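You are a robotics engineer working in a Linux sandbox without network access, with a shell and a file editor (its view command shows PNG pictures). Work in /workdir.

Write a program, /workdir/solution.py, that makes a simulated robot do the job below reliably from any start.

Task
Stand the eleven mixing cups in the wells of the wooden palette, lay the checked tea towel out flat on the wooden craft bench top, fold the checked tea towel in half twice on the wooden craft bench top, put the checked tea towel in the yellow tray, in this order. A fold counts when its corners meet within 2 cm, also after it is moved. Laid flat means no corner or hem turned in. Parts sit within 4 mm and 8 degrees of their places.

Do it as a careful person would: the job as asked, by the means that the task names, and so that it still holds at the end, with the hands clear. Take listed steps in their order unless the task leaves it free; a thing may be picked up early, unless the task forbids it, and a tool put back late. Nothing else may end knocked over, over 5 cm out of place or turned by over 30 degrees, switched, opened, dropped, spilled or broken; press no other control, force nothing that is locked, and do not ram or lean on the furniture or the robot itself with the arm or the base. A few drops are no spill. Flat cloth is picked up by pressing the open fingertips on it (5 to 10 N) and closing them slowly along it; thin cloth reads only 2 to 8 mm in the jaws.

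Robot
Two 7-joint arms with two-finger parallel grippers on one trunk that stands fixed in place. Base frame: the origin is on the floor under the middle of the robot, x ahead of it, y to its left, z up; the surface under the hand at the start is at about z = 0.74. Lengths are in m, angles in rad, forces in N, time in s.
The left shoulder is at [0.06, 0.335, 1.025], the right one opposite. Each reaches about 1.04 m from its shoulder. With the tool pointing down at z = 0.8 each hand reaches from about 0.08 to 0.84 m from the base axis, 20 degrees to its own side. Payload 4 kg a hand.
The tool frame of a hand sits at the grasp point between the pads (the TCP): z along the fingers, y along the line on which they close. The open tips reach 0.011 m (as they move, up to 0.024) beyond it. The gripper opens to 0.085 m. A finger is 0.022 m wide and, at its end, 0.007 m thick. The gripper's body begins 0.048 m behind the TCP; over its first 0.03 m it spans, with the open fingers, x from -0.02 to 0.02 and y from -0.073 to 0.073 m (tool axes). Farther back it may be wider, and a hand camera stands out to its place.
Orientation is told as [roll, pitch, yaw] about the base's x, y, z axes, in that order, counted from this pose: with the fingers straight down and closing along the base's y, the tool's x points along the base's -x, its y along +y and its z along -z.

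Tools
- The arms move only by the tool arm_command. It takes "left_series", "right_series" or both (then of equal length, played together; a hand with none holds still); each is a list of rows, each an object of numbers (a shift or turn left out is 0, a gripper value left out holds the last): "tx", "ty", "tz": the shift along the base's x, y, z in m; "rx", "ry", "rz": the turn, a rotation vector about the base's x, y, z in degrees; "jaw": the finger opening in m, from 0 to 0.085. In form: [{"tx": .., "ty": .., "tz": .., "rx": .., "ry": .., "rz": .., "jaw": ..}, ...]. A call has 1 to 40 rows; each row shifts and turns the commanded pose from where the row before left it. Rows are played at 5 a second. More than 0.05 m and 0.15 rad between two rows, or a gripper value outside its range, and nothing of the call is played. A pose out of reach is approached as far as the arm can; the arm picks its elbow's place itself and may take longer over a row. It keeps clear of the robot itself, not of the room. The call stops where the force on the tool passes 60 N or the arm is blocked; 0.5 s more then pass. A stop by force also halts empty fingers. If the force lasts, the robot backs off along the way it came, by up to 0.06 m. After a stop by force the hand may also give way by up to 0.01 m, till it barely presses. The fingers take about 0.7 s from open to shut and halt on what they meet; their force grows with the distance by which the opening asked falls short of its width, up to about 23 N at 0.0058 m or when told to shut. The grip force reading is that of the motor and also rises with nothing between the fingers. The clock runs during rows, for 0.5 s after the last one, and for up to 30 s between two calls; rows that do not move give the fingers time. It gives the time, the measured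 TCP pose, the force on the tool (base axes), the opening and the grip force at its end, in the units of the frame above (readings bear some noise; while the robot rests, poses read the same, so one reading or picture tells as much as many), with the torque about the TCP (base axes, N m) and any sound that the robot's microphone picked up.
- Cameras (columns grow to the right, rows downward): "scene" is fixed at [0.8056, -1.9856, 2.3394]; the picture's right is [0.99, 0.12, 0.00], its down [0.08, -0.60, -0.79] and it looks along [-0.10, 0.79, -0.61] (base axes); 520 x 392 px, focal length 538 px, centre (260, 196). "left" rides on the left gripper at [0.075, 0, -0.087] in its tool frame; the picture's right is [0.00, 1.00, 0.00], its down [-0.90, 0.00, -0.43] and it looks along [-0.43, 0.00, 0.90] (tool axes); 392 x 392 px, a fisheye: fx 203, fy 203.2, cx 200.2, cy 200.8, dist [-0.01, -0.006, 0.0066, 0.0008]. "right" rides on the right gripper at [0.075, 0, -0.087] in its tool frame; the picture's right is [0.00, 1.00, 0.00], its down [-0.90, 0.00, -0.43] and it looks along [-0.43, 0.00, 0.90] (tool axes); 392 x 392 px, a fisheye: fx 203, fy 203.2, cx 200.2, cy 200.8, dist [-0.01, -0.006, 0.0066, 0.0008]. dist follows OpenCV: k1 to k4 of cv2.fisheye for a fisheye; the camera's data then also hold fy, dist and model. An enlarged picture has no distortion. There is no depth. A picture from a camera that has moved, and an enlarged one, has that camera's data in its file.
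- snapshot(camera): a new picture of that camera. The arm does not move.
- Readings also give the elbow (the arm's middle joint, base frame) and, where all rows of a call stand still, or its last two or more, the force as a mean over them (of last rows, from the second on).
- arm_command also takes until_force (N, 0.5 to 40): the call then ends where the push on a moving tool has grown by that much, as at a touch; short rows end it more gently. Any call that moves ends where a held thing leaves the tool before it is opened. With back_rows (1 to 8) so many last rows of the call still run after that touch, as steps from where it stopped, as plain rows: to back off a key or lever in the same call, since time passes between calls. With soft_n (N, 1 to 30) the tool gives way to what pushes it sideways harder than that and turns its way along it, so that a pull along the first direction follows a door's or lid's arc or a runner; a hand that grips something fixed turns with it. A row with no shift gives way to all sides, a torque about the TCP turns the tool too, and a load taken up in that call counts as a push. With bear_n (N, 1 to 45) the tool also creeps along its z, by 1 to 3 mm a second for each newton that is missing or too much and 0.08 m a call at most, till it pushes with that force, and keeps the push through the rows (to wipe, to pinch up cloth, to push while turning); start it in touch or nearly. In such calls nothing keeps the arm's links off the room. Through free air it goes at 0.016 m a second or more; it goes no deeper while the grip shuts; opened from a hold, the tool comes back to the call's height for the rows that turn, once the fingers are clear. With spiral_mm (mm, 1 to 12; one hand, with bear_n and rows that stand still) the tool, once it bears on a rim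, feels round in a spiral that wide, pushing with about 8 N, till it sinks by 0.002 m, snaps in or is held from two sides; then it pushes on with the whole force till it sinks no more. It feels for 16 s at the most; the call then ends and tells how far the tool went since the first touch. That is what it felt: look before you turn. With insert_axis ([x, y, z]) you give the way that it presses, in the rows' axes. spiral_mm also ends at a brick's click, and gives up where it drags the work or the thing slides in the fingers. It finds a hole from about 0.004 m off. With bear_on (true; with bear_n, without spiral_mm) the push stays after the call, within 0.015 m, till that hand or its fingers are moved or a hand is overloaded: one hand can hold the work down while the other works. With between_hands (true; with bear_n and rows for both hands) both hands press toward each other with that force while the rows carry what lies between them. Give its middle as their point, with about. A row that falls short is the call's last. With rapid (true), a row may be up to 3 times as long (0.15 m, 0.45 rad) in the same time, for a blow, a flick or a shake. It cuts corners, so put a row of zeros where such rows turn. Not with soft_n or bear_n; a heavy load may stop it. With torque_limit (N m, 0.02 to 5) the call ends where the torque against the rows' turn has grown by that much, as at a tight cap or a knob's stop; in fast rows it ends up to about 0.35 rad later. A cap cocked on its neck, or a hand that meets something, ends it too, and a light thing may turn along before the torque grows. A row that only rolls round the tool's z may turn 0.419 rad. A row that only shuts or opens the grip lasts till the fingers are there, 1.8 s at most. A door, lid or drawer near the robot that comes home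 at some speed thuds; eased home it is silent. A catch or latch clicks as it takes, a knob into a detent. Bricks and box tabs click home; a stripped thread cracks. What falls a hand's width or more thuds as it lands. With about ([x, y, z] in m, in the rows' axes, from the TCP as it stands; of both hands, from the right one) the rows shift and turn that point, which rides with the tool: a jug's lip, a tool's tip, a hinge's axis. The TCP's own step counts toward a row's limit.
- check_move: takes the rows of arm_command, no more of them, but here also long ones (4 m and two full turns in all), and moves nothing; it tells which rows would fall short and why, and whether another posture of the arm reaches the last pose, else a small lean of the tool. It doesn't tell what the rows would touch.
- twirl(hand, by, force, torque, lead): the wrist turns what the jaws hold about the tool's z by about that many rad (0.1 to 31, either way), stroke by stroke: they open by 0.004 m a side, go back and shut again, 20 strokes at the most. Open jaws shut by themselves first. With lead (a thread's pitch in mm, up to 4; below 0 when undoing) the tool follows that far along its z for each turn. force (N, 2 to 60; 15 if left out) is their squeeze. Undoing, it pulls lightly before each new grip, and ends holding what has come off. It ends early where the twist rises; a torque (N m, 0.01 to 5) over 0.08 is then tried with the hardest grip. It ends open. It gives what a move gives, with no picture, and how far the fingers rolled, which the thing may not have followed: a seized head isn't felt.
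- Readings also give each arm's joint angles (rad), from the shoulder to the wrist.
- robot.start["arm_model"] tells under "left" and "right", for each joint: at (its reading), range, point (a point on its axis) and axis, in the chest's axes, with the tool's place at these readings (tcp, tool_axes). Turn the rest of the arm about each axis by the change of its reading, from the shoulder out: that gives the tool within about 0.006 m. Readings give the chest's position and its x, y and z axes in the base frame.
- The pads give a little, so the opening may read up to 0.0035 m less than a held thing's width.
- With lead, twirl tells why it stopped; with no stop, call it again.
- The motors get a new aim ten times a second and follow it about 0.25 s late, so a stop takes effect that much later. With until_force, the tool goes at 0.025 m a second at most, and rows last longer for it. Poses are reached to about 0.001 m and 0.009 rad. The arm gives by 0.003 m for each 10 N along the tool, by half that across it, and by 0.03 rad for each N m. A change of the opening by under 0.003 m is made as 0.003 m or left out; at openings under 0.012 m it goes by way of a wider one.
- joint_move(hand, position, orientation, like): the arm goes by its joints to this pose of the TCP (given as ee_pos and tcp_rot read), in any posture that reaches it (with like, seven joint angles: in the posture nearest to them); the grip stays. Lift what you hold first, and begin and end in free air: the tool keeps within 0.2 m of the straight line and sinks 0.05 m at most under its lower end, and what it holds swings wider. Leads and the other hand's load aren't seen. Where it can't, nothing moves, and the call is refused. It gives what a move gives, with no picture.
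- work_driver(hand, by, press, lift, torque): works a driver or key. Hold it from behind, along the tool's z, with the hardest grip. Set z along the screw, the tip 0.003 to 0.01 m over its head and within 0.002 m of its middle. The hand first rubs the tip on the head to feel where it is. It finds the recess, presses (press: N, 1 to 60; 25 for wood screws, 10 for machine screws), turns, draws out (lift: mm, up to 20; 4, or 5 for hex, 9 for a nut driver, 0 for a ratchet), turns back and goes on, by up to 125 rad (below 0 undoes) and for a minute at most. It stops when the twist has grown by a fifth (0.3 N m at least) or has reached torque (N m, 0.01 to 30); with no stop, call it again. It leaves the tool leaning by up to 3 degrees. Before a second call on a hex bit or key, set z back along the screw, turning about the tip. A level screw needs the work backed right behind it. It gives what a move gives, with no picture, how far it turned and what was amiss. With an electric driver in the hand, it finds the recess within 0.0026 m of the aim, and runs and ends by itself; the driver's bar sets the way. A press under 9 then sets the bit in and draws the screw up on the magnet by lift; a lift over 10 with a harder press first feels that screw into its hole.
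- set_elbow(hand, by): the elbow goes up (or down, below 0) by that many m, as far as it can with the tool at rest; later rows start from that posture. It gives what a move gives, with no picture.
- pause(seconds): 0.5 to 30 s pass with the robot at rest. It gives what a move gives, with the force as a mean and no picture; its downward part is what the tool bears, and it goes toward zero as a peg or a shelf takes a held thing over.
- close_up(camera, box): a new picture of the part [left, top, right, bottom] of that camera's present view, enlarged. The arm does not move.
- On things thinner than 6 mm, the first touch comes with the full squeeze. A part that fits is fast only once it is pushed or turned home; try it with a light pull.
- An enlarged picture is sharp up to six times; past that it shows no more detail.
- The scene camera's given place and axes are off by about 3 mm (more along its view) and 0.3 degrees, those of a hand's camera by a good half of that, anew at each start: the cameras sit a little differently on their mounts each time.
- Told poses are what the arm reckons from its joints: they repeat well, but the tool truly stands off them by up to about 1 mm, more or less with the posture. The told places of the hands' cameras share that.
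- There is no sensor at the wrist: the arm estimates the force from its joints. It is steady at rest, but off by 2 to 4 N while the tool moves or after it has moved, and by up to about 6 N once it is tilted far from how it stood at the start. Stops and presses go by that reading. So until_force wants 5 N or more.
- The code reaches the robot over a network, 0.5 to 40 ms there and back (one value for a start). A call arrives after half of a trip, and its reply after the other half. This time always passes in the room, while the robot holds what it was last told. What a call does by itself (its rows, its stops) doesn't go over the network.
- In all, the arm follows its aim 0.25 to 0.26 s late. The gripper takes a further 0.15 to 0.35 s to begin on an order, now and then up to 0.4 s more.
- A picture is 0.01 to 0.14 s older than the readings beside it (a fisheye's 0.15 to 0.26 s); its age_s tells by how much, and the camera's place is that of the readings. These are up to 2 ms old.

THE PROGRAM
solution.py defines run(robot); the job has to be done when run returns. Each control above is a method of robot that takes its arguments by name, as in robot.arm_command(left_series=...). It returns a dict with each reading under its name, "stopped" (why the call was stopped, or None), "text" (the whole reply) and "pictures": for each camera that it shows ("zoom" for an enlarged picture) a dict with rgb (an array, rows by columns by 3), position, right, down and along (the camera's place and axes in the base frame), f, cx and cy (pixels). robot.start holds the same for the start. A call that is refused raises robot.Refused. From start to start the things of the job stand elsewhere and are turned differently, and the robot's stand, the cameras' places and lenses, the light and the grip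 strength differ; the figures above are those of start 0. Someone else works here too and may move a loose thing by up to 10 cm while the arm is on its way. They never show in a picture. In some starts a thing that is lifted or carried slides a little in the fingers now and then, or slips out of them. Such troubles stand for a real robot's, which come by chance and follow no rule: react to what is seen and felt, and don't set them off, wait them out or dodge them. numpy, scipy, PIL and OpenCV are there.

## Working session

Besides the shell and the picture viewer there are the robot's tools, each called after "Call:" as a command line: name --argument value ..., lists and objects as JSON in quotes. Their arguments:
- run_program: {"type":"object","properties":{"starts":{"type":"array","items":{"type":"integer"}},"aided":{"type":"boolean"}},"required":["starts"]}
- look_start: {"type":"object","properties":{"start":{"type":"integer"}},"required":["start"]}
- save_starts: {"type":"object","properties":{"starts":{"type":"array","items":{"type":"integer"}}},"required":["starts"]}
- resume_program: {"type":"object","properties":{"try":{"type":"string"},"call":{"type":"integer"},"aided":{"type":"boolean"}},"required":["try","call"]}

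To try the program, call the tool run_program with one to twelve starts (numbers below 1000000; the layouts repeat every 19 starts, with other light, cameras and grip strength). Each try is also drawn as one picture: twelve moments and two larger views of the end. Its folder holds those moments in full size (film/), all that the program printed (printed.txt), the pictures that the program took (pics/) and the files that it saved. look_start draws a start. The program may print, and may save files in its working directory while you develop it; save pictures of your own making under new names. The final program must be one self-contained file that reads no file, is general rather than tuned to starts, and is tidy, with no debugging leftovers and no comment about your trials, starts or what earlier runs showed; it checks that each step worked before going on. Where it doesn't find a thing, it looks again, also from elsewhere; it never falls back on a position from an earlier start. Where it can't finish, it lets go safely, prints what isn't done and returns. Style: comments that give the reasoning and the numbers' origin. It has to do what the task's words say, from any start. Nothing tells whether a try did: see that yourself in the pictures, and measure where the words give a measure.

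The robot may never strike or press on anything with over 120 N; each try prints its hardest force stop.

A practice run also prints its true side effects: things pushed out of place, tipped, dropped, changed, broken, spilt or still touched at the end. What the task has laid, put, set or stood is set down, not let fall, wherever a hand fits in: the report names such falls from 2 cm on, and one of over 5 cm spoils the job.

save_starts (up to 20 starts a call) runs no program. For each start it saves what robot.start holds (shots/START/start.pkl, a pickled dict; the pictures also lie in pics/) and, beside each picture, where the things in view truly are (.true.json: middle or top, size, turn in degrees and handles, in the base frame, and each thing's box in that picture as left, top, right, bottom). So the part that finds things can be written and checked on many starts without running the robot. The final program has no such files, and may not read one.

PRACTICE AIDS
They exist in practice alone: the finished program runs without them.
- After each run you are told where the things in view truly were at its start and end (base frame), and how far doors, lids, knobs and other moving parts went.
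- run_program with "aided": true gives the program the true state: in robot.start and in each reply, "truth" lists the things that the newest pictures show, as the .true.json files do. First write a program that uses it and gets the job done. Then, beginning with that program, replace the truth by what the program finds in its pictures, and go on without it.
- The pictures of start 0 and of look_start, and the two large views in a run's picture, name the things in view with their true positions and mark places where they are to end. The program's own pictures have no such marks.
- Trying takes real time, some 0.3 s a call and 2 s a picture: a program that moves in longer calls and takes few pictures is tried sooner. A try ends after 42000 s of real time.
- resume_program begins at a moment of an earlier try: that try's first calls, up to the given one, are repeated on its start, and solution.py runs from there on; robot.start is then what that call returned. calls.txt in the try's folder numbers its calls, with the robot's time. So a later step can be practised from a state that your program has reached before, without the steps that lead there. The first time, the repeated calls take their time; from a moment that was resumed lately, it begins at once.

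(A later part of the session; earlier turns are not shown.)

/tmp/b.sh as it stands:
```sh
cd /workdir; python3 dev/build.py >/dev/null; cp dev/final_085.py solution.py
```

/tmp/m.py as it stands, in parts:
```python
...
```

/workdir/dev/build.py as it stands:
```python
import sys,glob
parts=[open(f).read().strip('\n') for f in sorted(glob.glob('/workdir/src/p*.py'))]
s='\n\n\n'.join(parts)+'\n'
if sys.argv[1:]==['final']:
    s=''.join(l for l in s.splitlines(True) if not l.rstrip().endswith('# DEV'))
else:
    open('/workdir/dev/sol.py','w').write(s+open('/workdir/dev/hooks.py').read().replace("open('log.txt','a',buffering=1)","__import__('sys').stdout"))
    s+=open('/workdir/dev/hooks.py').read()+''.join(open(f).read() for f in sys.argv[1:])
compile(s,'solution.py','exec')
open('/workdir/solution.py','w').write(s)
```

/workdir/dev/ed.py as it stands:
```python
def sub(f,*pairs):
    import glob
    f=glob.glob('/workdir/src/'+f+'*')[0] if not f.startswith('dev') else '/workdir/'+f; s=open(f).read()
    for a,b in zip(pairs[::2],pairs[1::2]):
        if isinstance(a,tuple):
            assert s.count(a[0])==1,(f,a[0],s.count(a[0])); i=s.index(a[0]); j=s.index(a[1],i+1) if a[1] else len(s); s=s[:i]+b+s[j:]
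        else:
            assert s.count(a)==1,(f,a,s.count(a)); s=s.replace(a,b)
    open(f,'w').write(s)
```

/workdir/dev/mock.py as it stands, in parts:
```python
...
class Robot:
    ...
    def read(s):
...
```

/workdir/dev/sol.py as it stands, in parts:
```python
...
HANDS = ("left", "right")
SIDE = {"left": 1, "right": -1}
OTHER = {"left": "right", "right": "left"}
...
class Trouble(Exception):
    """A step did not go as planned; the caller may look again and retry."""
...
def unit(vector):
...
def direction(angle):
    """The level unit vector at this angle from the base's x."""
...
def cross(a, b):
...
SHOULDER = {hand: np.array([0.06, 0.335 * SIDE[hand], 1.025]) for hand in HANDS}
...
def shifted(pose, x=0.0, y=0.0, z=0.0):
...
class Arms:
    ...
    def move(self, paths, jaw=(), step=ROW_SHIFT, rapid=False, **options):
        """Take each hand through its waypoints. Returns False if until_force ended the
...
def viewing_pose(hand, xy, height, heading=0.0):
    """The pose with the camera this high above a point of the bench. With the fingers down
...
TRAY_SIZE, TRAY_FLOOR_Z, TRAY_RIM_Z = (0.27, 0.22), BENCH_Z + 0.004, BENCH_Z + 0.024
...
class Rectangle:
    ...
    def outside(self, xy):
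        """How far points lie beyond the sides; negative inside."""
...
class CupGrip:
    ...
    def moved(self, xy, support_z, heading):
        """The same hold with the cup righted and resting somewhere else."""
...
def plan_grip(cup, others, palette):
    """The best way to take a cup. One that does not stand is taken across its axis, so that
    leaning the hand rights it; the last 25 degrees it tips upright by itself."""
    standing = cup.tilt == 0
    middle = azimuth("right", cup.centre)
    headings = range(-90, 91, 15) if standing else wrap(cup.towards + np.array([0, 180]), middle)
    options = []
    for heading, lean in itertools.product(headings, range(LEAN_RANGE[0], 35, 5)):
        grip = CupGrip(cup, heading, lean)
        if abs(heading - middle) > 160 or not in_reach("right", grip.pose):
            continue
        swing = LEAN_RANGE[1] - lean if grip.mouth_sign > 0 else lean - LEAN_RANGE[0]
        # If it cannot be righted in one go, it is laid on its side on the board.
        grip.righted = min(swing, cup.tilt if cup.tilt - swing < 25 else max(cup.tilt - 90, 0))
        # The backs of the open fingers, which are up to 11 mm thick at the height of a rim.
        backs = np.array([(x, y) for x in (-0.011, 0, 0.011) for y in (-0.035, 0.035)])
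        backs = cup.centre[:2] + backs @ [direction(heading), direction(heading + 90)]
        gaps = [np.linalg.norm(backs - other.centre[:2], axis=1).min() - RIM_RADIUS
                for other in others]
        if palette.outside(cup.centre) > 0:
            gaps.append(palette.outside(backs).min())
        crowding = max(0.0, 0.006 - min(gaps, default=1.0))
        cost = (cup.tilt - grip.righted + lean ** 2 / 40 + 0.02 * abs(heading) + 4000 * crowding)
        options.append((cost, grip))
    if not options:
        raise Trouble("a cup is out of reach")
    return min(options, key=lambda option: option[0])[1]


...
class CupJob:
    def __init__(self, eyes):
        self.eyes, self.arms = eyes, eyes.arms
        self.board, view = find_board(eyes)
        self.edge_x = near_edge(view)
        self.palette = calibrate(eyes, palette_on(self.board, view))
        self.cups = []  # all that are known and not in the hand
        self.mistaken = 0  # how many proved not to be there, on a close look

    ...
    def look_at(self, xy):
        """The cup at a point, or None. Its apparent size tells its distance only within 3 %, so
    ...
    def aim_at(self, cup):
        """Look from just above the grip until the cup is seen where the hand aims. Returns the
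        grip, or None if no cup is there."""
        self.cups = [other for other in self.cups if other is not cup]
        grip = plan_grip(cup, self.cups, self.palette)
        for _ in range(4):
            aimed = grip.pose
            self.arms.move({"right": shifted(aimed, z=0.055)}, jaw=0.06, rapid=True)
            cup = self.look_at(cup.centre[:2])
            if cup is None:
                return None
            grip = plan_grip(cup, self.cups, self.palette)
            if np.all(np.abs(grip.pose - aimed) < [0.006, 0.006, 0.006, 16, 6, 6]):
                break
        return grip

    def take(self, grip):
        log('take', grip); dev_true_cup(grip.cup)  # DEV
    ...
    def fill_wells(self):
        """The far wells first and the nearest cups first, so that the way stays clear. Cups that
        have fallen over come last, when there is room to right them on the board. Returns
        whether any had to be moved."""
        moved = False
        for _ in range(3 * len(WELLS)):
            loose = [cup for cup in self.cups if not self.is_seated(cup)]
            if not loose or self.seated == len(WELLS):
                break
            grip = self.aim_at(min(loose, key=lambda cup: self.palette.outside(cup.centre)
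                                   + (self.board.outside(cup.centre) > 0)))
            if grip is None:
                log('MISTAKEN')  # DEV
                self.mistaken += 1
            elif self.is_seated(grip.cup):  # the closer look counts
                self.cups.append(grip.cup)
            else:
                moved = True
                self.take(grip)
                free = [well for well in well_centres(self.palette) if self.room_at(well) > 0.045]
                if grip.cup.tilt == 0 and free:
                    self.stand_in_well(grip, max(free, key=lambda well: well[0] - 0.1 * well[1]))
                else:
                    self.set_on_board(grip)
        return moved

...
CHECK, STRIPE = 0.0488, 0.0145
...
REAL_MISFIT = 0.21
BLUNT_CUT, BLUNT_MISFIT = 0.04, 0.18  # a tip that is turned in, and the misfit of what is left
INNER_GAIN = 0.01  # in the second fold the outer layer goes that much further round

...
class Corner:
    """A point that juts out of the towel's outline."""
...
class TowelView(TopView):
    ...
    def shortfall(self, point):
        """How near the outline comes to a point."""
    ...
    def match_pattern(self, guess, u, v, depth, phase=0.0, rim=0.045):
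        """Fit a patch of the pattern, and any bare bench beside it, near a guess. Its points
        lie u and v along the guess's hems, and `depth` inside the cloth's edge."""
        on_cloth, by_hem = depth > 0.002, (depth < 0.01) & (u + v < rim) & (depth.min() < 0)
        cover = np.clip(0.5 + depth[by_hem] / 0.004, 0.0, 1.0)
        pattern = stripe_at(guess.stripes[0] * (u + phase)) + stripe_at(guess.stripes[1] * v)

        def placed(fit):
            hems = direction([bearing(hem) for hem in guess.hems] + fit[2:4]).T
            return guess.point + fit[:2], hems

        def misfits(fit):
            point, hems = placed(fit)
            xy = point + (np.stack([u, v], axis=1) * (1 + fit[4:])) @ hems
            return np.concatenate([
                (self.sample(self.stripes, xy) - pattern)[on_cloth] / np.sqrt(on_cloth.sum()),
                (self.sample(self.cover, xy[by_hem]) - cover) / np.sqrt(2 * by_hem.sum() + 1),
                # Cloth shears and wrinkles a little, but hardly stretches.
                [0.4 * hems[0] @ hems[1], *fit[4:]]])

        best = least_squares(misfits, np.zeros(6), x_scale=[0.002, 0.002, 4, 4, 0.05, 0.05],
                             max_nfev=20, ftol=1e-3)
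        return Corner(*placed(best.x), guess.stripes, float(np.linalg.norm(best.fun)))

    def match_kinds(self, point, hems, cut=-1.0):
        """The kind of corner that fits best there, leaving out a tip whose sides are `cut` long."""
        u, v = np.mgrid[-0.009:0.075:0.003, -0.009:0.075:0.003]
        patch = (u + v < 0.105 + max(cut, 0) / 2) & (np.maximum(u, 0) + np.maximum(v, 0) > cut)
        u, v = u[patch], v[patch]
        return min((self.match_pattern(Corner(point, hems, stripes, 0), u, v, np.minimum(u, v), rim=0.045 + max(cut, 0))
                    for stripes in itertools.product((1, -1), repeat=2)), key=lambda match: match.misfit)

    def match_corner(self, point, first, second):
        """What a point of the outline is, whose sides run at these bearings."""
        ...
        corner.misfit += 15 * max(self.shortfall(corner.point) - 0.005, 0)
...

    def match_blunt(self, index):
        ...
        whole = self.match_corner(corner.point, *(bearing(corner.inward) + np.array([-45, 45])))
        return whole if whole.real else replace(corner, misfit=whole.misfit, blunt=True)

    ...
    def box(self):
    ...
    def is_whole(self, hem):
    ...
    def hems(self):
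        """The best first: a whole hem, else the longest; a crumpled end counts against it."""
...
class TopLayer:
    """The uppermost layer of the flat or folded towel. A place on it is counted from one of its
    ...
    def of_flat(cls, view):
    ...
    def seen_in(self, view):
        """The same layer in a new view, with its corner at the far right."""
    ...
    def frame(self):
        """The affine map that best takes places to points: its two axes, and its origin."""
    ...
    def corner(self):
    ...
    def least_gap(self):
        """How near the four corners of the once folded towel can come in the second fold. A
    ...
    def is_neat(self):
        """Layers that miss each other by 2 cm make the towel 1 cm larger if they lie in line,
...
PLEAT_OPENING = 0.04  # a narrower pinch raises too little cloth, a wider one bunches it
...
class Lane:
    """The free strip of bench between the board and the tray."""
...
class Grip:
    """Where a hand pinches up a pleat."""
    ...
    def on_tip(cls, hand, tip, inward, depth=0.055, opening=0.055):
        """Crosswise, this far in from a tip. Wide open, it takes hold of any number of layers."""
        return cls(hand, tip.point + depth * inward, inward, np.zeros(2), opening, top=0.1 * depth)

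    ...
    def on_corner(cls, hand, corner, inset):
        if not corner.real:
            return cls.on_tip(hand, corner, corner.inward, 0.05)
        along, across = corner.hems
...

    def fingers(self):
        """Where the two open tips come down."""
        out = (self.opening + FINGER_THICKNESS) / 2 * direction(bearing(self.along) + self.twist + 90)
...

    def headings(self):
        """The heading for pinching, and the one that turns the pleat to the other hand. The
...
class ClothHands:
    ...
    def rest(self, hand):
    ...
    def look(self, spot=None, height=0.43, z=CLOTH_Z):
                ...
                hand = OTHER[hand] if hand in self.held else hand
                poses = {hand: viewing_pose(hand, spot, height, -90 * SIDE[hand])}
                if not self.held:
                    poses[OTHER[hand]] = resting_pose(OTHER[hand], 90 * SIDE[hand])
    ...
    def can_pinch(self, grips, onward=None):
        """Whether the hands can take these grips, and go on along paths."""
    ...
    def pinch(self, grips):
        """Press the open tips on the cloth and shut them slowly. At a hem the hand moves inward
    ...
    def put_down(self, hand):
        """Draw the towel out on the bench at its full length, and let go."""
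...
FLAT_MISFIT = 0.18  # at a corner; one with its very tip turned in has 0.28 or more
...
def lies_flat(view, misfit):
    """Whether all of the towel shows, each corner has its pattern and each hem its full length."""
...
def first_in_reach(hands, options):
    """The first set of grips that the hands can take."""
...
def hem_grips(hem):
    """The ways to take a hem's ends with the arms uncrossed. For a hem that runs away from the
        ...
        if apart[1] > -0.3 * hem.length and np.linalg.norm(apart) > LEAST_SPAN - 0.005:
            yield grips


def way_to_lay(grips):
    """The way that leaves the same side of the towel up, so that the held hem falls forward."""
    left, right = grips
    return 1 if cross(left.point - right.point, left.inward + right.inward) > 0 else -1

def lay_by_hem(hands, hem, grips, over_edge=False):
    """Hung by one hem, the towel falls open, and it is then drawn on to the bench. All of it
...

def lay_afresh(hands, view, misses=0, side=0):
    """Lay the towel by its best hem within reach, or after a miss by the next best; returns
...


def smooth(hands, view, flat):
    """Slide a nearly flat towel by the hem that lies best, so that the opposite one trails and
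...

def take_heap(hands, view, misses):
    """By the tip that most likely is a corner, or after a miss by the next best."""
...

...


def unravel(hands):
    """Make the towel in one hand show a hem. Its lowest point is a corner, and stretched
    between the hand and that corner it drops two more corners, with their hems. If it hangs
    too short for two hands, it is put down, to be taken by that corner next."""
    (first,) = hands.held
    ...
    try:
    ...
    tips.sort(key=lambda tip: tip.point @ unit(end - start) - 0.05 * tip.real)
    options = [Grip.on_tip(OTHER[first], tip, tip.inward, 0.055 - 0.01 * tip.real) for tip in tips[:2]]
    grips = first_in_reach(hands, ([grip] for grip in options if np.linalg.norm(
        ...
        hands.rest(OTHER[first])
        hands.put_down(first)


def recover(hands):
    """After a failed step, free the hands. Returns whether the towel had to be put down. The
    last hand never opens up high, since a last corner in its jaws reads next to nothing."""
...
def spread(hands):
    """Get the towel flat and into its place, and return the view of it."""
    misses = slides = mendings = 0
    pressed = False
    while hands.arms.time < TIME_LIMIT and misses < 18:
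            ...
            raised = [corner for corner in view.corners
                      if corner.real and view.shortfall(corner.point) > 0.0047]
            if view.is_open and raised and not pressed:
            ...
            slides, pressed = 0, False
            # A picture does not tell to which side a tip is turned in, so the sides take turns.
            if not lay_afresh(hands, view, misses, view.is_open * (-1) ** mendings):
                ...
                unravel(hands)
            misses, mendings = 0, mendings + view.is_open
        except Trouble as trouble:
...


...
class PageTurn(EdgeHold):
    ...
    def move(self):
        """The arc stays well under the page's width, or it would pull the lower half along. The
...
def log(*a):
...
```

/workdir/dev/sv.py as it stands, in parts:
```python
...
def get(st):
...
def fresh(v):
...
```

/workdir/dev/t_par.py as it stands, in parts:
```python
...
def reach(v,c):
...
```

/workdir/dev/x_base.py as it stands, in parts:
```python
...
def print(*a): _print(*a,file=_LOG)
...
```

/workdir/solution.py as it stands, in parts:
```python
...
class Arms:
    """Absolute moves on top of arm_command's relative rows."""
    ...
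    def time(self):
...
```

```bash
cd /workdir; python3 - <<'E'
import sys; sys.path.insert(0,'dev')
from ed import sub
sub('p6',
'''BLUNT_CUT, BLUNT_MISFIT = 0.04, 0.18  # a tip that is turned in, and the misfit of what is left
''','''# A tip that is turned in takes up to 4 cm off each hem, and what is left has a misfit of up to 0.15.
BLUNT_CUT, BLUNT_MISFIT = 0.04, 0.155
''',
('''    def match_kinds(self''','''    def match_corner('''),
'''    def match_kinds(self, point, hems, cut=0.0):
        """The kind of corner that fits best there; a tip whose sides are `cut` long is left out."""
        u, v = np.mgrid[-0.009:0.075:0.003, -0.009:0.075:0.003]
        patch = (u + v < 0.105 + cut / 2) & (np.maximum(u, 0) + np.maximum(v, 0) >= cut)
        u, v = u[patch], v[patch]
        guesses = [Corner(point, hems, stripes, 0) for stripes in itertools.product((1, -1), repeat=2)]
        return min((self.match_pattern(guess, u, v, np.minimum(u, v), rim=0.045 + cut) for guess in guesses),
                   key=lambda match: match.misfit)

''',
'''        lie u and v along the guess's hems, and `depth` inside the cloth's edge."""''',
'''        lie u and v along the guess's hems, and `depth` inside the cloth's edge. That edge counts
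        as far as `rim` from the guess."""''',
'''replace(corner, misfit=whole.misfit, blunt=True)''','''replace(corner, misfit=whole.misfit + 0.04, blunt=True)''')
sub('p7',
'''        """Crosswise, this far in from a tip. Wide open, it takes hold of any number of layers."""
        return cls(hand, tip.point + depth * inward,''','''        """Crosswise, this far in from a tip. Wide open, it takes hold of any number of layers."""
        return cls(hand, tip + depth * inward,''',
'''cls.on_tip(hand, corner, corner.inward, 0.05)''','''cls.on_tip(hand, corner.point, corner.inward, 0.05)''',
'''                poses = {hand: viewing_pose(hand, spot, height, -90 * SIDE[hand])}
''','''                # Along x the camera sees far enough from where either arm can bring it.
                poses = {hand: viewing_pose(hand, (min(spot[0], 0.66), spot[1]), height, -90 * SIDE[hand])}
''',
'''    def fingers(self):
''','''    def leaning_back(self):
        """The same grip with the wrist nearer to the robot, which lets the other arm pass over it."""
        return replace(self, lean=20 * np.sign(direction(self.headings()[0])[0]))

    def fingers(self):
''')
sub('p8',
'''            yield grips


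def way_to_lay''','''            yield grips
            if abs(apart[0]) > abs(apart[1]):
                near_x = min(grip.point[0] for grip in grips)
                yield [grip.leaning_back() if grip.point[0] == near_x else grip for grip in grips]


def way_to_lay''',
('''def lay_afresh(''','''def smooth('''),
'''def lay_afresh(hands, view, misses=0, mendings=None):
    """Lay the towel by its best hem within reach, or after a miss by the next best; returns
    whether there is one. To mend an open towel, its worst corner is drawn over the bench's edge.
    That opens only a tip on the lower side, which a picture does not tell, so from the second
    mending on the towel is turned over."""
    def rank(option):
        hem, grips = option
        worst = max(view.outer_corners, key=lambda corner: corner.misfit)
        holds_it = min(np.linalg.norm(end.point - worst.point) for end in hem.ends) < 0.1
        return not view.is_whole(hem), holds_it, mendings > 0 and way_to_lay(grips) > 0

    options = [(hem, grips) for hem in view.hems[misses % 3:] for grips in hem_grips(hem)]
    for hem, grips in options if mendings is None else sorted(options, key=rank):
        if hands.can_pinch(grips):
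            lay_by_hem(hands, hem, grips, mendings is not None and view.is_whole(hem))
            return True
    return False


''',
('''def take_heap(''','''def unravel('''),
'''def take_heap(hands, view, misses, repeats):
    """By the tip that most likely is a corner, or after a miss by the next best. If the towel
    has just been stretched between two tips in vain, it is taken by a third."""
    def merit(tip):
        jut = tip.point - view.centre
        trailed = 0 if untouched else -jut @ hands.drawn
        return 0.3 * tip.real - 0.15 * tip.misfit + np.linalg.norm(jut) + trailed

    log('== unravel', misses, repeats)  # DEV
    # The heap as it was found hides its corners up to 6 cm in from its tips. A narrow pinch
    # takes only the top layer, so that the rest can fall open, but it may miss.
    untouched = hands.drawn is None
    depth, opening = 0.09 if untouched else 0.05, PLEAT_OPENING + 0.015 * (misses % 2)
    options = [[Grip.on_tip(hand, tip.point, unit(view.centre - tip.point), depth, opening)]
               for tip in sorted(view.corners, key=merit, reverse=True)
               for hand in (HANDS if tip.point[1] > view.centre[1] else HANDS[::-1])]
    options = options[2 * ((misses // 2 + 2 * (repeats % 2)) % 3):] + options
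    for hand in HANDS:  # of a heap that fell far off, a leaning hand gets only the nearest edge
        from_shoulder = view.edge - SHOULDER[hand][:2]
        nearest = np.linalg.norm(from_shoulder, axis=1).argmin()
        options.append([Grip.on_tip(hand, view.edge[nearest], unit(from_shoulder[nearest]), 0.03, opening)])
    grips = first_in_reach(hands, options)
    if not grips:
        raise Trouble("no part of the towel is within reach")
    hands.rest(OTHER[grips[0].hand])
    hands.pinch(grips)


''',
'''    too short for two hands, it is put down, to be taken by that corner next."""''',
'''    too short for two hands, it is put down, to be taken by that corner next. Returns whether
    it was stretched."""''',
'''    options = [Grip.on_tip(OTHER[first], tip, tip.inward, 0.055 - 0.01 * tip.real) for tip in tips[:2]]''',
'''    options = [Grip.on_tip(OTHER[first], tip.point, tip.inward, 0.055 - 0.01 * tip.real) for tip in tips[:2]]''',
'''        hands.put_down(first)


def recover''','''        hands.put_down(first)
    return bool(grips)


def recover''',
'''    misses = slides = mendings = 0
''','''    misses = slides = mendings = repeats = 0
''',
'''                      if corner.real and view.shortfall(corner.point) > 0.0047]''',
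'''                      if corner.misfit < REAL_MISFIT and view.shortfall(corner.point) > 0.0047]''',
('''            # A picture does not tell to which side''','''            misses, mendings = 0'''),
'''            if lay_afresh(hands, view, misses, mendings if view.is_open else None):
                repeats = 0
            else:
                take_heap(hands, view, misses, repeats)
                repeats = repeats + 1 if unravel(hands) else 0
''')
sub('p5',
'''    """The best way to take a cup. One that does not stand is taken across its axis, so that
    leaning the hand rights it; the last 25 degrees it tips upright by itself."""''',
'''    """The best way to take a cup, or None if it is out of reach. One that does not stand is taken
    across its axis, so that leaning the hand rights it; the last 25 degrees it tips upright by itself."""''',
'''    if not options:
        raise Trouble("a cup is out of reach")
    return min(options, key=lambda option: option[0])[1]''','''    return min(options, key=lambda option: option[0], default=(None, None))[1]''',
'''        self.mistaken = 0  # how many proved not to be there, on a close look''',
'''        self.mistaken = 0  # how many proved to be something else, or out of reach''',
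'''        grip, or None if no cup is there."""''','''        grip, or None if no cup can be taken there."""''',
('''        for _ in range(4):
            aimed = grip.pose''','''        return grip

    def take('''),
'''        for _ in range(4):
            if grip is None:
                break
            aimed = grip.pose
            self.arms.move({"right": shifted(aimed, z=0.055)}, jaw=0.06, rapid=True)
            cup = self.look_at(cup.centre[:2])
            grip = cup and plan_grip(cup, self.cups, self.palette)
            if grip and np.all(np.abs(grip.pose - aimed) < [0.006, 0.006, 0.006, 16, 6, 6]):
                break
''',
'''        have fallen over come last, when there is room to right them on the board. Returns
        whether any had to be moved."""''','''        have fallen off the board come last, when there is room to right them on it; of these the
        furthest is most likely something else. Returns whether any had to be moved."""''',
'''            grip = self.aim_at(min(loose, key=lambda cup: self.palette.outside(cup.centre)
                                   + (self.board.outside(cup.centre) > 0)))''',
'''            grip = self.aim_at(min(loose, key=lambda cup: (max(self.board.outside(cup.centre), 0),
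                                                           self.palette.outside(cup.centre))))''')
E
grep -n "on_tip(\|lay_afresh(\|plan_grip(" src/*; sh /tmp/b.sh
cat > /tmp/f.py <<'E'
import sys; sys.path.insert(0,'/workdir/dev')
from sv import *
import os
so.dev_gap=lambda v,b,x: print('      body',(b*1000).round(),'box',(x*1000).round(),end=' ')
for st in '761 762 763 764 767 769'.split():
    if not os.path.exists(f'/tmp/looks_{st}.pkl'): continue
    L=get(st)
    for (c0,t0,a),(c1,t1,b) in zip(L,L[1:]):
        if a.share>0.96 and 0.47<b.share<0.58 and c1-c0>24:
            fresh(a); fresh(b); sh=TopLayer.of_flat(a)
            best=None
            for s in itertools.product((1,-1),repeat=2):
                S=TopLayer(b,None,np.array(s),sh.size/(2,1)).seen_in(b); pl,pt=S.marks
                e=np.linalg.norm(S.frame[2]-max(b.box.corners,key=lambda q:q@(1,-1)))
                if best is None or e<best[0]: best=e,S
            S=best[1]; pl,pt=S.marks
            so.log=lambda *x: print(*x,end=' ')
            print(st,c0,c1,'angle',round(a.box.angle),'shear',round(1000*sh.shear,1),end=' '); n=S.is_neat(); g=S.least_gap()
            so.log=lambda *x:None
            print('off',round(1000*np.linalg.norm(pl@S.frame-pt,axis=1).max(),1),'neat',n,'gap',round(1000*g,1))
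E
python3 /tmp/f.py; python3 /tmp/m.py | head -24 | cut -c1-150
```

```text
src/p5_cups_job.py:39:def plan_grip(cup, others, palette):
src/p5_cups_job.py:160:        grip = plan_grip(cup, self.cups, self.palette)
src/p5_cups_job.py:167:            grip = cup and plan_grip(cup, self.cups, self.palette)
src/p7_towel_hands.py:64:    def on_tip(cls, hand, tip, inward, depth=0.055, opening=0.055):
src/p7_towel_hands.py:71:            return cls.on_tip(hand, corner.point, corner.inward, 0.05)
src/p8_towel_job.py:75:def lay_afresh(hands, view, misses=0, mendings=None):
src/p8_towel_job.py:139:    options = [[Grip.on_tip(hand, tip.point, unit(view.centre - tip.point), depth, opening)]
src/p8_towel_job.py:146:        options.append([Grip.on_tip(hand, view.edge[nearest], unit(from_shoulder[nearest]), 0.03, opening)])
src/p8_towel_job.py:166:    options = [Grip.on_tip(OTHER[first], tip.point, tip.inward, 0.055 - 0.01 * tip.real) for tip in tips[:2]]
src/p8_towel_job.py:228:            if lay_afresh(hands, view, misses, mendings if view.is_open else None):
src/p9_run.py:85:            lay_afresh(self.hands, view)
761 350 378 angle -90 shear -13.0       body [1. 6.] box [9. 9.]   strip longer -0.8 shorter 8.2 skew 18.1 off 2.0 neat True gap 18.1
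761 1781 1809 angle 90 shear 5.6       body [4. 3.] box [ 8. 10.]   strip longer -1.7 shorter 1.1 skew 4.0 off 1.6 neat True gap 6.2
762 434 462 angle 1 shear -2.2       body [ 5. -4.] box [10.  8.]   strip longer -4.8 shorter 17.0 skew 22.6 off 2.0 neat True gap 23.1
762 547 575 angle 1 shear 0.6       body [2. 3.] box [4. 9.]   strip longer -2.3 shorter 2.0 skew 1.9 off 2.2 neat True gap 8.4
763 442 470 angle -90 shear -13.0       body [-4. 20.] box [ 6. 36.]   strip longer 9.5 shorter 7.8 skew 22.0 off 35.7 neat False gap 23.9
763 611 639 angle 0 shear 3.2       body [ 4. 11.] box [ 7. 14.]   strip longer 0.0 shorter 1.3 skew 7.3 off 1.0 neat False gap 7.3
764 362 391 angle -90 shear -3.6       body [ 6. 15.] box [ 9. 18.]   strip longer 0.3 shorter 1.0 skew 13.6 off 2.3 neat False gap 13.6
764 928 956 angle -90 shear -7.1       body [7. 7.] box [ 9. 13.]   strip longer 1.1 shorter -0.9 skew 1.5 off 1.0 neat True gap 8.5
767 608 636 angle -90 shear 14.1       body [5. 5.] box [ 7. 11.]   strip longer -0.3 shorter 1.2 skew 0.8 off 1.0 neat True gap 9.2
767 1288 1317 angle 90 shear 0.6       body [5. 8.] box [ 9. 13.]   strip longer -0.6 shorter 1.5 skew 9.6 off 1.3 neat True gap 9.6
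767 1466 1494 angle -90 shear -11.0       body [4. 5.] box [6. 9.]   strip longer 1.2 shorter -3.2 skew 0.9 off 1.5 neat True gap 9.1
769 320 348 angle -90 shear -11.3       body [ 4. 16.] box [11. 29.]   strip longer -2.1 shorter 17.4 skew 8.7 off 2.4 neat False gap 17.4
769 388 416 angle -1 shear 3.3       body [4. 7.] box [ 7. 11.]   strip longer -1.4 shorter 2.5 skew 5.1 off 1.1 neat True gap 5.3
769 748 776 angle -90 shear 20.5       body [3. 8.] box [ 7. 10.]   strip longer -0.1 shorter -1.0 skew 22.9 off 1.7 neat True gap 22.9
769 951 979 angle 89 shear -4.3       body [5. 6.] box [ 7. 10.]   strip longer -0.2 shorter 1.2 skew 6.7 off 0.8 neat True gap 6.7
769 1284 1312 angle 89 shear 1.6       body [4. 1.] box [8. 7.]   strip longer 0.1 shorter 2.7 skew -3.0 off 1.3 neat True gap 13.0
761:1460 [ 0.546 -0.008] [([0.4, -0.2], False), ([0.69, -0.21], False), ([0.69, 0.19], False), ([0.4, 0.19], True)]
    8.0 [array([0.66, 0.15]), array([ 0.66, -0.17])] 1 clear 0.130[(-88, array([-0., -0.])), (89, array([ 0., -0.]))]
    8.0 [array([0.66, 0.15]), array([ 0.66, -0.17])] 1 clear 0.131[(-89, array([-0., -0.])), (88, array([ 0., -0.]))]
    8.0 [array([0.44, 0.16]), array([ 0.43, -0.17])] -1 clear 0.133[(-90, array([-0.,  0.])), (93, array([0., 0.]))]
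    6.0 [array([ 0.66, -0.17]), array([ 0.44, -0.17])] 1 clear 0.001[(-183, array([ -1., -15.])), (2, array([ 0., -0.]))]
    6.0 [array([ 0.66, -0.17]), array([ 0.44, -0.17])] 1 clear 0.047[(-183, array([ -1., -15.])), (2, array([  1., -20.]))]
    6.0 [array([ 0.44, -0.17]), array([ 0.66, -0.17])] -1 clear 0.042[(2, array([ 0., -0.])), (-3, array([-0., -0.]))]
    6.0 [array([ 0.44, -0.17]), array([ 0.66, -0.17])] -1 clear 0.065[(2, array([  1., -20.])), (-3, array([-0., -0.]))]
    6.0 [array([ 0.66, -0.17]), array([ 0.44, -0.17])] 1 clear 0.001[(-183, array([ -1., -15.])), (2, array([ 0., -0.]))]
    6.0 [array([ 0.66, -0.17]), array([ 0.44, -0.17])] 1 clear 0.048[(-183, array([ -1., -15.])), (2, array([  1., -20.]))]
    6.0 [array([ 0.44, -0.17]), array([ 0.66, -0.17])] -1 clear 0.043[(2, array([ 0., -0.])), (-3, array([-0., -0.]))]
    6.0 [array([ 0.44, -0.17]), array([ 0.66, -0.17])] -1 clear 0.064[(2, array([  1., -20.])), (-3, array([-0., -0.]))]
    6.0 [array([0.44, 0.16]), array([0.66, 0.15])] 1 clear 0.001[(-2, array([-0., -0.])), (181, array([  0., -15.]))]
    6.0 [array([0.44, 0.16]), array([0.66, 0.15])] 1 clear 0.048[(-2, array([ -1., -20.])), (181, array([  0., -15.]))]
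    6.0 [array([0.66, 0.15]), array([0.44, 0.16])] -1 clear 0.040[(1, array([ 0., -0.])), (-2, array([-0., -0.]))]
    6.0 [array([0.66, 0.15]), array([0.44, 0.16])] -1 clear 0.066[(1, array([ 0., -0.])), (-2, array([ -1., -20.]))]
761:1585 [ 0.599 -0.016] [([0.46, -0.22], False), ([0.74, -0.2], False), ([0.74, 0.18], False), ([0.45, 0.17], True)]
    8.0 [array([0.71, 0.15]), array([ 0.71, -0.17])] 1 clear 0.126[(-89, array([-0., -0.])), (92, array([0., 0.]))]
    8.0 [array([0.71, 0.15]), array([ 0.71, -0.17])] 1 clear 0.126[(-89, array([-0., -0.])), (92, array([0., 0.]))]
    8.0 [array([0.49, 0.14]), array([ 0.49, -0.18])] -1 clear 0.133[(-89, array([-0., -0.])), (91, array([0., 0.]))]
    6.0 [array([ 0.71, -0.18]), array([ 0.49, -0.18])] 1 the left hand cannot pinch at [ 0.71 -0.18]
    6.0 [array([ 0.71, -0.18]), array([ 0.49, -0.18])] 1 the left hand cannot pinch at [ 0.71 -0.18]
    6.0 [array([ 0.49, -0.18]), array([ 0.71, -0.18])] -1 clear 0.010[(4, array([ 0., -0.])), (7, array([ 0., -0.]))]
    6.0 [array([ 0.49, -0.18]), array([ 0.71, -0.18])] -1 clear 0.043[(4, array([  1., -20.])), (7, array([ 0., -0.]))]
Exception ignored on flushing sys.stdout:
BrokenPipeError: [Errno 32] Broken pipe
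```

```bash
cd /workdir; python3 - <<'E'
import glob,re
R=[]
for f in sorted(glob.glob('runs/0[78][0-9]_start*/log.txt')):
    cur=None
    for l in open(f):
        m=re.search(r'== fold 1 (\S+) shear (\S+) twist (\S+)',l)
        if m: cur=[f[5:17],*map(float,m.groups())]; continue
        if cur and 'ridge' in l: cur.append(re.findall(r', (-?\d+), (-?\d+)\)',l))
        if cur and 'RESULT' in l and 'share' in l: cur.append(re.search(r'RESULT (\[.*?\]|None)',l).group(1))
        m=re.search(r'strip longer (\S+) shorter (\S+) skew (\S+)',l)
        if cur and m: R.append(cur+list(map(float,m.groups()))); cur=None
        if cur and 'TROUBLE' in l: R.append(cur+[l.strip()[-50:]]); cur=None
for r in sorted(R,key=lambda r:r[2]): print(*r)
E
```

```text
084_start754 90.0 -24.3 24.0 [('-183', '0'), ('-3', '10')] [16. 31.] 0.3 1.1 2.1
084_start757 90.0 -15.5 24.0 [('-182', '0'), ('-2', '10')] [ 9. 19.] 0.9 -1.2 -0.7
084_start758 89.0 -14.0 24.0 [('-182', '0'), ('-2', '10')] [ 8. 90.] 5.8 -0.2 -4.2
081_start716 89.0 -12.9 24.0 [('-182', '0'), ('-2', '10')] [ 4. 16.] 2.5 -1.5 -2.1
081_start723 -89.0 -10.1 21.0 [('-180', '0'), ('0', '0')] [ 9. 10.] 1.4 -0.3 4.2
081_start719 -90.0 -9.9 20.0 [('-181', '0'), ('-1', '0')] [15. 18.] -0.2 -0.5 13.0
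081_start724 -90.0 -9.9 20.0 [('-181', '0'), ('-1', '0')] e tool; the commanded pose is now the measured one
084_start755 89.0 -8.9 19.0 [('-1', '10'), ('-1', '0')] [12. 16.] -0.5 -2.3 10.6
083_start742 1.0 -7.9 18.0 [('-89', '0'), ('91', '0')] [29. 35.]  TROUBLE the corners of the first fold do not meet
081_start725 -90.0 -7.6 17.0 [('-181', '0'), ('-1', '0')] [ 6. 14.] 0.4 -0.3 0.1
081_start723 -90.0 -6.1 15.0 [('0', '20'), ('0', '0')] [10. 10.] -0.1 -1.6 6.1
084_start756 -90.0 -5.6 15.0 [('-180', '0'), ('0', '0')] [16. 25.] 0.4 -0.3 -1.0
084_start751 -90.0 -5.2 14.0 [('-180', '0'), ('0', '0')] [ 8. 25.] 0.9 -1.9 -0.4
081_start718 90.0 -5.1 14.0 [('-181', '0'), ('-1', '0')] [13. 19.] 0.4 -0.2 7.4
083_start738 89.0 -4.9 14.0 [('-182', '0'), ('-2', '10')] [ 8. 11.] -0.5 0.8 0.8
083_start740 -90.0 -4.3 13.0 [('-181', '0'), ('-1', '0')] [10. 22.] -0.1 1.1 8.6
081_start720 -89.0 -4.2 13.0 [('-181', '0'), ('-1', '0')] [13. 16.] -0.6 1.8 3.8
081_start722 -89.0 -3.9 12.0 [409 534s 1272r] TROUBLE the towel is not in sight
081_start722 -89.0 -3.9 12.0 [530 676s 1423r] TROUBLE the towel is not in sight
081_start722 -89.0 -3.8 12.0 [389 510s 1247r] TROUBLE the towel is not in sight
081_start722 -89.0 -3.8 12.0 [469 605s 1347r] TROUBLE the towel is not in sight
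084_start754 1.0 -3.8 12.0 [('-89', '0'), ('91', '0')] [ 7. 17.] 0.6 -0.9 3.0
081_start722 -89.0 -3.7 12.0 [429 557s 1296r] TROUBLE the towel is not in sight
081_start722 -89.0 -3.7 12.0 [449 582s 1321r] TROUBLE the towel is not in sight
081_start722 -89.0 -3.7 12.0 [550 702s 1452r] TROUBLE the towel is not in sight
081_start722 -89.0 -3.6 12.0 [509 652s 1398r] TROUBLE the towel is not in sight
081_start722 -89.0 -3.5 12.0 [489 629s 1374r] TROUBLE the towel is not in sight
081_start722 -89.0 -3.5 12.0 [570 725s 1477r] TROUBLE the towel is not in sight
081_start725 90.0 -3.5 12.0 [('-181', '0'), ('-1', '0')] [16. 20.] -0.9 5.7 2.6
081_start726 1.0 -3.4 12.0 [('-90', '0'), ('90', '0')] [11. 25.] -1.3 9.4 -1.9
081_start718 89.0 -2.9 11.0 [('-181', '0'), ('-1', '0')] [ 9. 12.] 0.3 0.2 -1.8
084_start753 -90.0 -2.5 10.0 [('-181', '0'), ('-1', '0')] [ 3. 13.] 0.9 0.4 7.6
081_start726 -89.0 -2.4 10.0 [('-180', '0'), ('0', '0')] [ 4. 14.] -0.9 1.1 8.8
084_start750 -90.0 -1.9 10.0 [('-180', '0'), ('0', '0')] [ 8. 13.] -0.9 0.4 7.2
084_start759 -89.0 -1.9 10.0 [('-180', '0'), ('0', '0')] [11. 20.] -0.3 5.0 7.5
083_start731 -90.0 -1.8 9.0 [('-180', '0'), ('0', '0')] [25. 26.] -0.4 1.9 7.8
081_start720 1.0 -1.6 9.0 [('-89', '0'), ('91', '0')] [15. 18.] 0.1 1.3 9.5
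081_start722 89.0 -1.6 9.0 104 1382s 3393r] TROUBLE the towel is not in sight
081_start715 -90.0 -1.4 9.0 [('-180', '0'), ('0', '0')] [14. 19.]  TROUBLE the corners of the first fold do not meet
084_start757 90.0 -0.8 8.0 [('-180', '0'), ('0', '0')] [ 9. 19.] -1.3 2.6 0.6
083_start745 -90.0 -0.7 8.0 [('-180', '0'), ('0', '0')] [ 7. 19.] -0.1 2.5 7.5
084_start752 -90.0 -0.6 8.0 [('-180', '0'), ('0', '0')] [13. 19.] -0.0 5.3 2.9
081_start726 -90.0 -0.5 8.0 [('0', '10'), ('0', '0')] [35. 72.] -1.0 8.2 4.6
081_start722 89.0 -0.1 7.0 529 1912s 4996r] TROUBLE the towel is not in sight
081_start721 -90.0 0.2 7.0 [('-180', '0'), ('0', '0')] [11. 25.] -0.1 -0.4 -0.1
084_start756 -90.0 0.3 7.0 [('-179', '0'), ('1', '0')] [19. 23.] 0.6 -0.8 0.3
081_start716 -90.0 0.5 6.0 [('-180', '0'), ('0', '0')] [16. 16.] -0.2 1.8 1.1
084_start752 -90.0 1.1 6.0 [('-181', '0'), ('-1', '0')] [ 8. 16.] -1.4 0.1 0.6
081_start725 -90.0 1.2 6.0 [('-180', '0'), ('0', '0')] [ 4. 16.] -0.2 0.1 -3.5
084_start754 -90.0 1.7 5.0 [('-180', '0'), ('0', '0')] [ 8. 13.] 0.8 0.7 3.7
084_start758 89.0 1.7 5.0 [('-180', '0'), ('0', '0')] [13. 24.] 0.5 7.7 2.3
084_start751 -90.0 1.9 5.0 [('-180', '0'), ('0', '0')] [8. 9.] 0.4 0.1 1.3
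081_start718 -90.0 2.2 4.0 [('0', '10'), ('0', '0')] [10. 14.] -0.2 4.3 8.9
081_start719 -90.0 2.3 4.0 [('-180', '0'), ('0', '0')] [5. 9.] 0.0 1.4 -1.6
084_start753 -90.0 3.1 3.0 [('-180', '0'), ('0', '0')] [13. 20.] -0.5 4.0 6.4
081_start721 -89.0 3.2 3.0 [('1', '0'), ('181', '0')] [ 9. 11.] 0.3 1.2 2.7
081_start720 -90.0 3.3 3.0 [('-180', '0'), ('0', '0')] [20. 23.] 0.9 0.8 4.2
081_start716 -90.0 3.9 2.0 [('-180', '0'), ('0', '0')] [11. 28.] 0.4 4.7 -2.6
081_start723 -90.0 4.6 1.0 [('-179', '0'), ('1', '0')] [ 8. 11.] 0.5 0.3 -4.9
084_start748 -90.0 6.7 -1.0 [('0', '0'), ('180', '0')] [13. 37.] 0.3 1.9 7.6
081_start715 90.0 6.9 -2.0 [('1', '0'), ('181', '0')] [ 7. 28.] 2.7 0.9 13.3
081_start719 -89.0 7.5 -2.0 [('1', '0'), ('181', '0')] [11. 12.] -0.4 1.3 8.6
084_start755 -90.0 12.5 -9.0 [('2', '0'), ('2', '0')] [10. 13.] 1.1 1.0 3.5
083_start728 -1.0 13.0 -10.0 [('-90', '0'), ('90', '0')] [8. 9.] 0.5 0.1 4.8
081_start724 -90.0 13.4 -10.0 [('1', '0'), ('181', '0')] [14. 25.] -1.1 1.3 0.5
081_start725 -90.0 14.3 -11.0 [('2', '10'), ('182', '0')] [17. 20.] 0.7 5.6 4.3
081_start717 -4.0 15.9 -13.0 [('-92', '0'), ('88', '0')] [ 9. 12.] -1.9 0.7 4.9
084_start758 -2.0 16.1 -14.0 [('-90', '0'), ('90', '0')] [17. 20.] -2.5 3.1 -0.7
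083_start746 -89.0 18.5 -17.0 [('2', '0'), ('2', '0')] [ 9. 12.] -0.1 -0.8 1.7
081_start723 -90.0 25.9 -24.0 [('3', '0'), ('3', '0')] [ 8. 15.] 0.6 -0.3 1.1
```

```bash
cd /workdir; python3 - <<'E'
import sys; sys.path.insert(0,'dev')
from ed import sub
sub('p6','''        if abs(hems[0] @ hems[1]) > 0.45:
''','''        if abs(cross(*hems)) < 0.89:  # 27 degrees out of square
''')
sub('p8','''If the towel
    has just been stretched between two tips in vain, it is taken by a third."""''','''If the towel
    has twice been stretched between its best tips in vain, it is taken by a third."""''',
'''    options = options[2 * ((misses // 2 + 2 * (repeats % 2)) % 3):] + options
''','''    passed_over = 2 if repeats % 3 == 2 else misses // 2 % 3
    options = options[2 * passed_over:] + options
''',
'''TIME_LIMIT = 3000   # s; the job takes about 750 s, and folding afresh 400 s more''',
'''TIME_LIMIT = 6000   # s; the job takes about 750 s, and folding afresh 400 s more''')
E
sh /tmp/b.sh
cat > /tmp/t.py <<'E'
import sys; sys.path.insert(0,'/workdir/dev')
from sv import *
EX={'761':0.345,'764':0.345,'767':0.295,'769':0.245,'762':0.295,'763':0.345}
class A:
    aim={}
    def can_move(s,p): return True
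class Ey: arms=A()
class H(ClothHands):
    def rest(s,h): pass
    def pinch(s,g): s.did='heap '+g[0].hand+str(g[0].point.round(2))
    def slide(s,*a): s.did='smooth'
def lbh(h,hem,g,oe=False): h.did=f'hem {hem.length/CHECK:.1f} {[x.point.round(2).tolist() for x in g]} way {way_to_lay(g)} lean {[x.lean for x in g]} edge {oe}'
so.lay_by_hem=lbh
for st in sys.argv[1:]:
    lane=Lane(EX[st],-0.255,Rectangle(np.array([0.55,0.38]),0.0,TRAY_SIZE)); h=H(Ey(),lane); h.drawn=np.zeros(2); n=0
    for c,t,v in get(st)[::3]:
        fresh(v); flat=lies_flat(v,FLAT_MISFIT); smooth(h,v,flat)
        if flat: print(st,c,'flat'); continue
        out=[]
        for m in ((0,1) if v.is_open else (None,)):
            if not so.lay_afresh(h,v,0,m): so.take_heap(h,v,0,n%3); n+=1
            out.append(h.did)
        if v.is_open: print(st,c,f'{v.share:.2f}','worst',max(v.outer_corners,key=lambda k:k.misfit).point.round(2),lies_flat(v,FLAT_MISFIT+0.07),'\n     ','\n      '.join(out))
E
(python3 /tmp/t.py 761 769 762 > /tmp/o1 2>&1 &  python3 /tmp/t.py 764 767 763 > /tmp/o2 2>&1; wait); head -40 /tmp/o1; tail -5 /tmp/o1; head -24 /tmp/o2; tail -12 /tmp/o2
```

```text
761 1327 0.98 worst [0.76 0.16] False 
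      hem 8.0 [[0.51, 0.16], [0.5, -0.16]] way -1 lean [0, 0] edge True
      hem 8.0 [[0.51, 0.16], [0.5, -0.16]] way -1 lean [0, 0] edge True
761 1371 0.99 worst [0.69 0.19] False 
      hem 8.0 [[0.43, 0.15], [0.43, -0.17]] way -1 lean [0, 0] edge True
      hem 8.0 [[0.43, 0.15], [0.43, -0.17]] way -1 lean [0, 0] edge True
761 1460 0.99 worst [0.4  0.19] False 
      hem 8.0 [[0.66, 0.15], [0.66, -0.17]] way 1 lean [0, 0] edge True
      hem 6.0 [[0.44, -0.17], [0.66, -0.17]] way -1 lean [0, 0] edge True
761 1781 1.00 worst [0.4  0.17] False 
      hem 8.0 [[0.66, 0.14], [0.66, -0.18]] way 1 lean [0, 0] edge True
      hem 6.0 [[0.43, -0.19], [0.65, -0.19]] way -1 lean [0, 0] edge True
762 389 0.98 worst [ 0.37 -0.12] False 
      hem 8.0 [[0.4, 0.14], [0.72, 0.14]] way 1 lean [0, 0] edge True
      hem 8.0 [[0.72, 0.14], [0.4, 0.14]] way -1 lean [0, 0] edge True
762 434 flat
      hem 6.0 [[0.43, -0.19], [0.65, -0.19]] way -1 lean [0, 0] edge True
762 389 0.98 worst [ 0.37 -0.12] False 
      hem 8.0 [[0.4, 0.14], [0.72, 0.14]] way 1 lean [0, 0] edge True
      hem 8.0 [[0.72, 0.14], [0.4, 0.14]] way -1 lean [0, 0] edge True
762 434 flat
764 899 1.03 worst [ 0.4 -0.2] False 
      hem 8.0 [[0.66, 0.17], [0.66, -0.16]] way 1 lean [0, 0] edge True
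      hem 6.0 [[0.66, 0.17], [0.43, 0.17]] way -1 lean [0, 0] edge True
764 1547 1.01 worst [0.45 0.19] False 
      hem 8.0 [[0.72, 0.16], [0.72, -0.17]] way 1 lean [0, 0] edge True
      hem 6.0 [[0.49, -0.18], [0.72, -0.17]] way -1 lean [20.0, 0] edge True
764 1594 1.02 worst [0.4  0.18] False 
      hem 8.0 [[0.66, 0.14], [0.66, -0.18]] way 1 lean [0, 0] edge True
      hem 6.0 [[0.43, -0.19], [0.65, -0.19]] way -1 lean [0, 0] edge True
764 1640 1.03 worst [0.4  0.19] False 
      hem 8.0 [[0.66, 0.15], [0.66, -0.18]] way 1 lean [0, 0] edge True
      hem 6.0 [[0.43, -0.18], [0.65, -0.18]] way -1 lean [0, 0] edge True
764 1686 1.03 worst [0.4  0.19] False 
      hem 8.0 [[0.66, 0.15], [0.66, -0.17]] way 1 lean [0, 0] edge True
      hem 6.0 [[0.43, -0.18], [0.65, -0.18]] way -1 lean [0, 0] edge True
764 1732 1.03 worst [0.4  0.19] False 
      hem 8.0 [[0.66, 0.15], [0.66, -0.18]] way 1 lean [0, 0] edge True
      hem 6.0 [[0.43, -0.18], [0.65, -0.18]] way -1 lean [0, 0] edge True
764 1778 1.03 worst [0.4  0.19] False 
      hem 8.0 [[0.66, 0.15], [0.66, -0.18]] way 1 lean [0, 0] edge True
      hem 6.0 [[0.43, -0.18], [0.66, -0.18]] way -1 lean [0, 0] edge True
764 1824 1.03 worst [0.4  0.19] False 
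      hem 8.0 [[0.66, 0.15], [0.66, -0.17]] way 1 lean [0, 0] edge True
      hem 6.0 [[0.43, -0.18], [0.66, -0.18]] way -1 lean [0, 0] edge True
      hem 8.0 [[0.65, 0.15], [0.65, -0.18]] way 1 lean [0, 0] edge True
      hem 6.0 [[0.42, -0.18], [0.64, -0.18]] way -1 lean [0, 0] edge True
767 1240 1.02 worst [0.39 0.18] False 
      hem 8.0 [[0.65, 0.14], [0.65, -0.18]] way 1 lean [0, 0] edge True
      hem 6.0 [[0.42, -0.18], [0.64, -0.18]] way -1 lean [0, 0] edge True
767 1288 1.01 worst [0.39 0.18] False 
      hem 8.0 [[0.65, 0.15], [0.64, -0.18]] way 1 lean [0, 0] edge True
      hem 6.0 [[0.42, -0.18], [0.64, -0.18]] way -1 lean [0, 0] edge True
767 1445 1.00 worst [ 0.38 -0.2 ] True 
      hem 8.0 [[0.65, 0.15], [0.65, -0.17]] way 1 lean [0, 0] edge True
      hem 6.0 [[0.64, 0.15], [0.42, 0.16]] way -1 lean [0, 0] edge True
763 428 flat
```

```bash
cd /workdir; python3 dev/build.py final; cp solution.py dev/final_087.py; rm -rf src_bak26; cp -r src src_bak26
grep -c "DEV\|log(" solution.py; awk 'length>110{print FILENAME": "FNR": "length}' solution.py; wc -l solution.py
python3 - <<'E'
import ast,builtins
src=open('/workdir/solution.py').read(); t=ast.parse(src)
defined=set(dir(builtins))
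for n in ast.walk(t):
    if isinstance(n,(ast.FunctionDef,ast.ClassDef)): defined.add(n.name)
    elif isinstance(n,ast.Name) and isinstance(n.ctx,ast.Store): defined.add(n.id)
    elif isinstance(n,ast.arg): defined.add(n.arg)
    elif isinstance(n,(ast.Import,ast.ImportFrom)): defined|={(a.asname or a.name) for a in n.names}
    elif isinstance(n,ast.ExceptHandler) and n.name: defined.add(n.name)
print('undefined',{n.id for n in ast.walk(t) if isinstance(n,ast.Name) and n.id not in defined})
E
cat >> solution.py <<'E'


# Temporary: end the try after this much real time, so that the batch returns before the deadline.
import time as _time
_BEGUN, _call, _run = _time.time(), Arms.call, run


class _CutOff(Exception):
    pass


def _guarded(self, control, **arguments):
    if _time.time() - _BEGUN > 6600:
        raise _CutOff(self.time)
    return _call(self, control, **arguments)


Arms.call = _guarded


def run(robot):
    try:
        _run(robot)
    except _CutOff as cut:
        print("CUT OFF by the real-time guard at robot time", cut)
E
python3 -c "import sys; sys.path.insert(0,'/workdir'); import solution; print('imports')"
```

```text
2
2441 solution.py
undefined set()
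imports
```

```bash
cd /workdir; grep -n "DEV\|log(" solution.py; sed -i 's/_BEGUN > 6600/_BEGUN > 6400/' solution.py; tail -22 solution.py | head -14
```

```text
357:    """Redness log(R/G), yellowness log(G/B) and log brightness. Ratios are the same in sun
359:    logs = np.log(cv2.GaussianBlur(rgb.astype(np.float32), (0, 0), blur) + 4.0)
import time as _time
_BEGUN, _call, _run = _time.time(), Arms.call, run


class _CutOff(Exception):
    pass


def _guarded(self, control, **arguments):
    if _time.time() - _BEGUN > 6400:
        raise _CutOff(self.time)
    return _call(self, control, **arguments)
```

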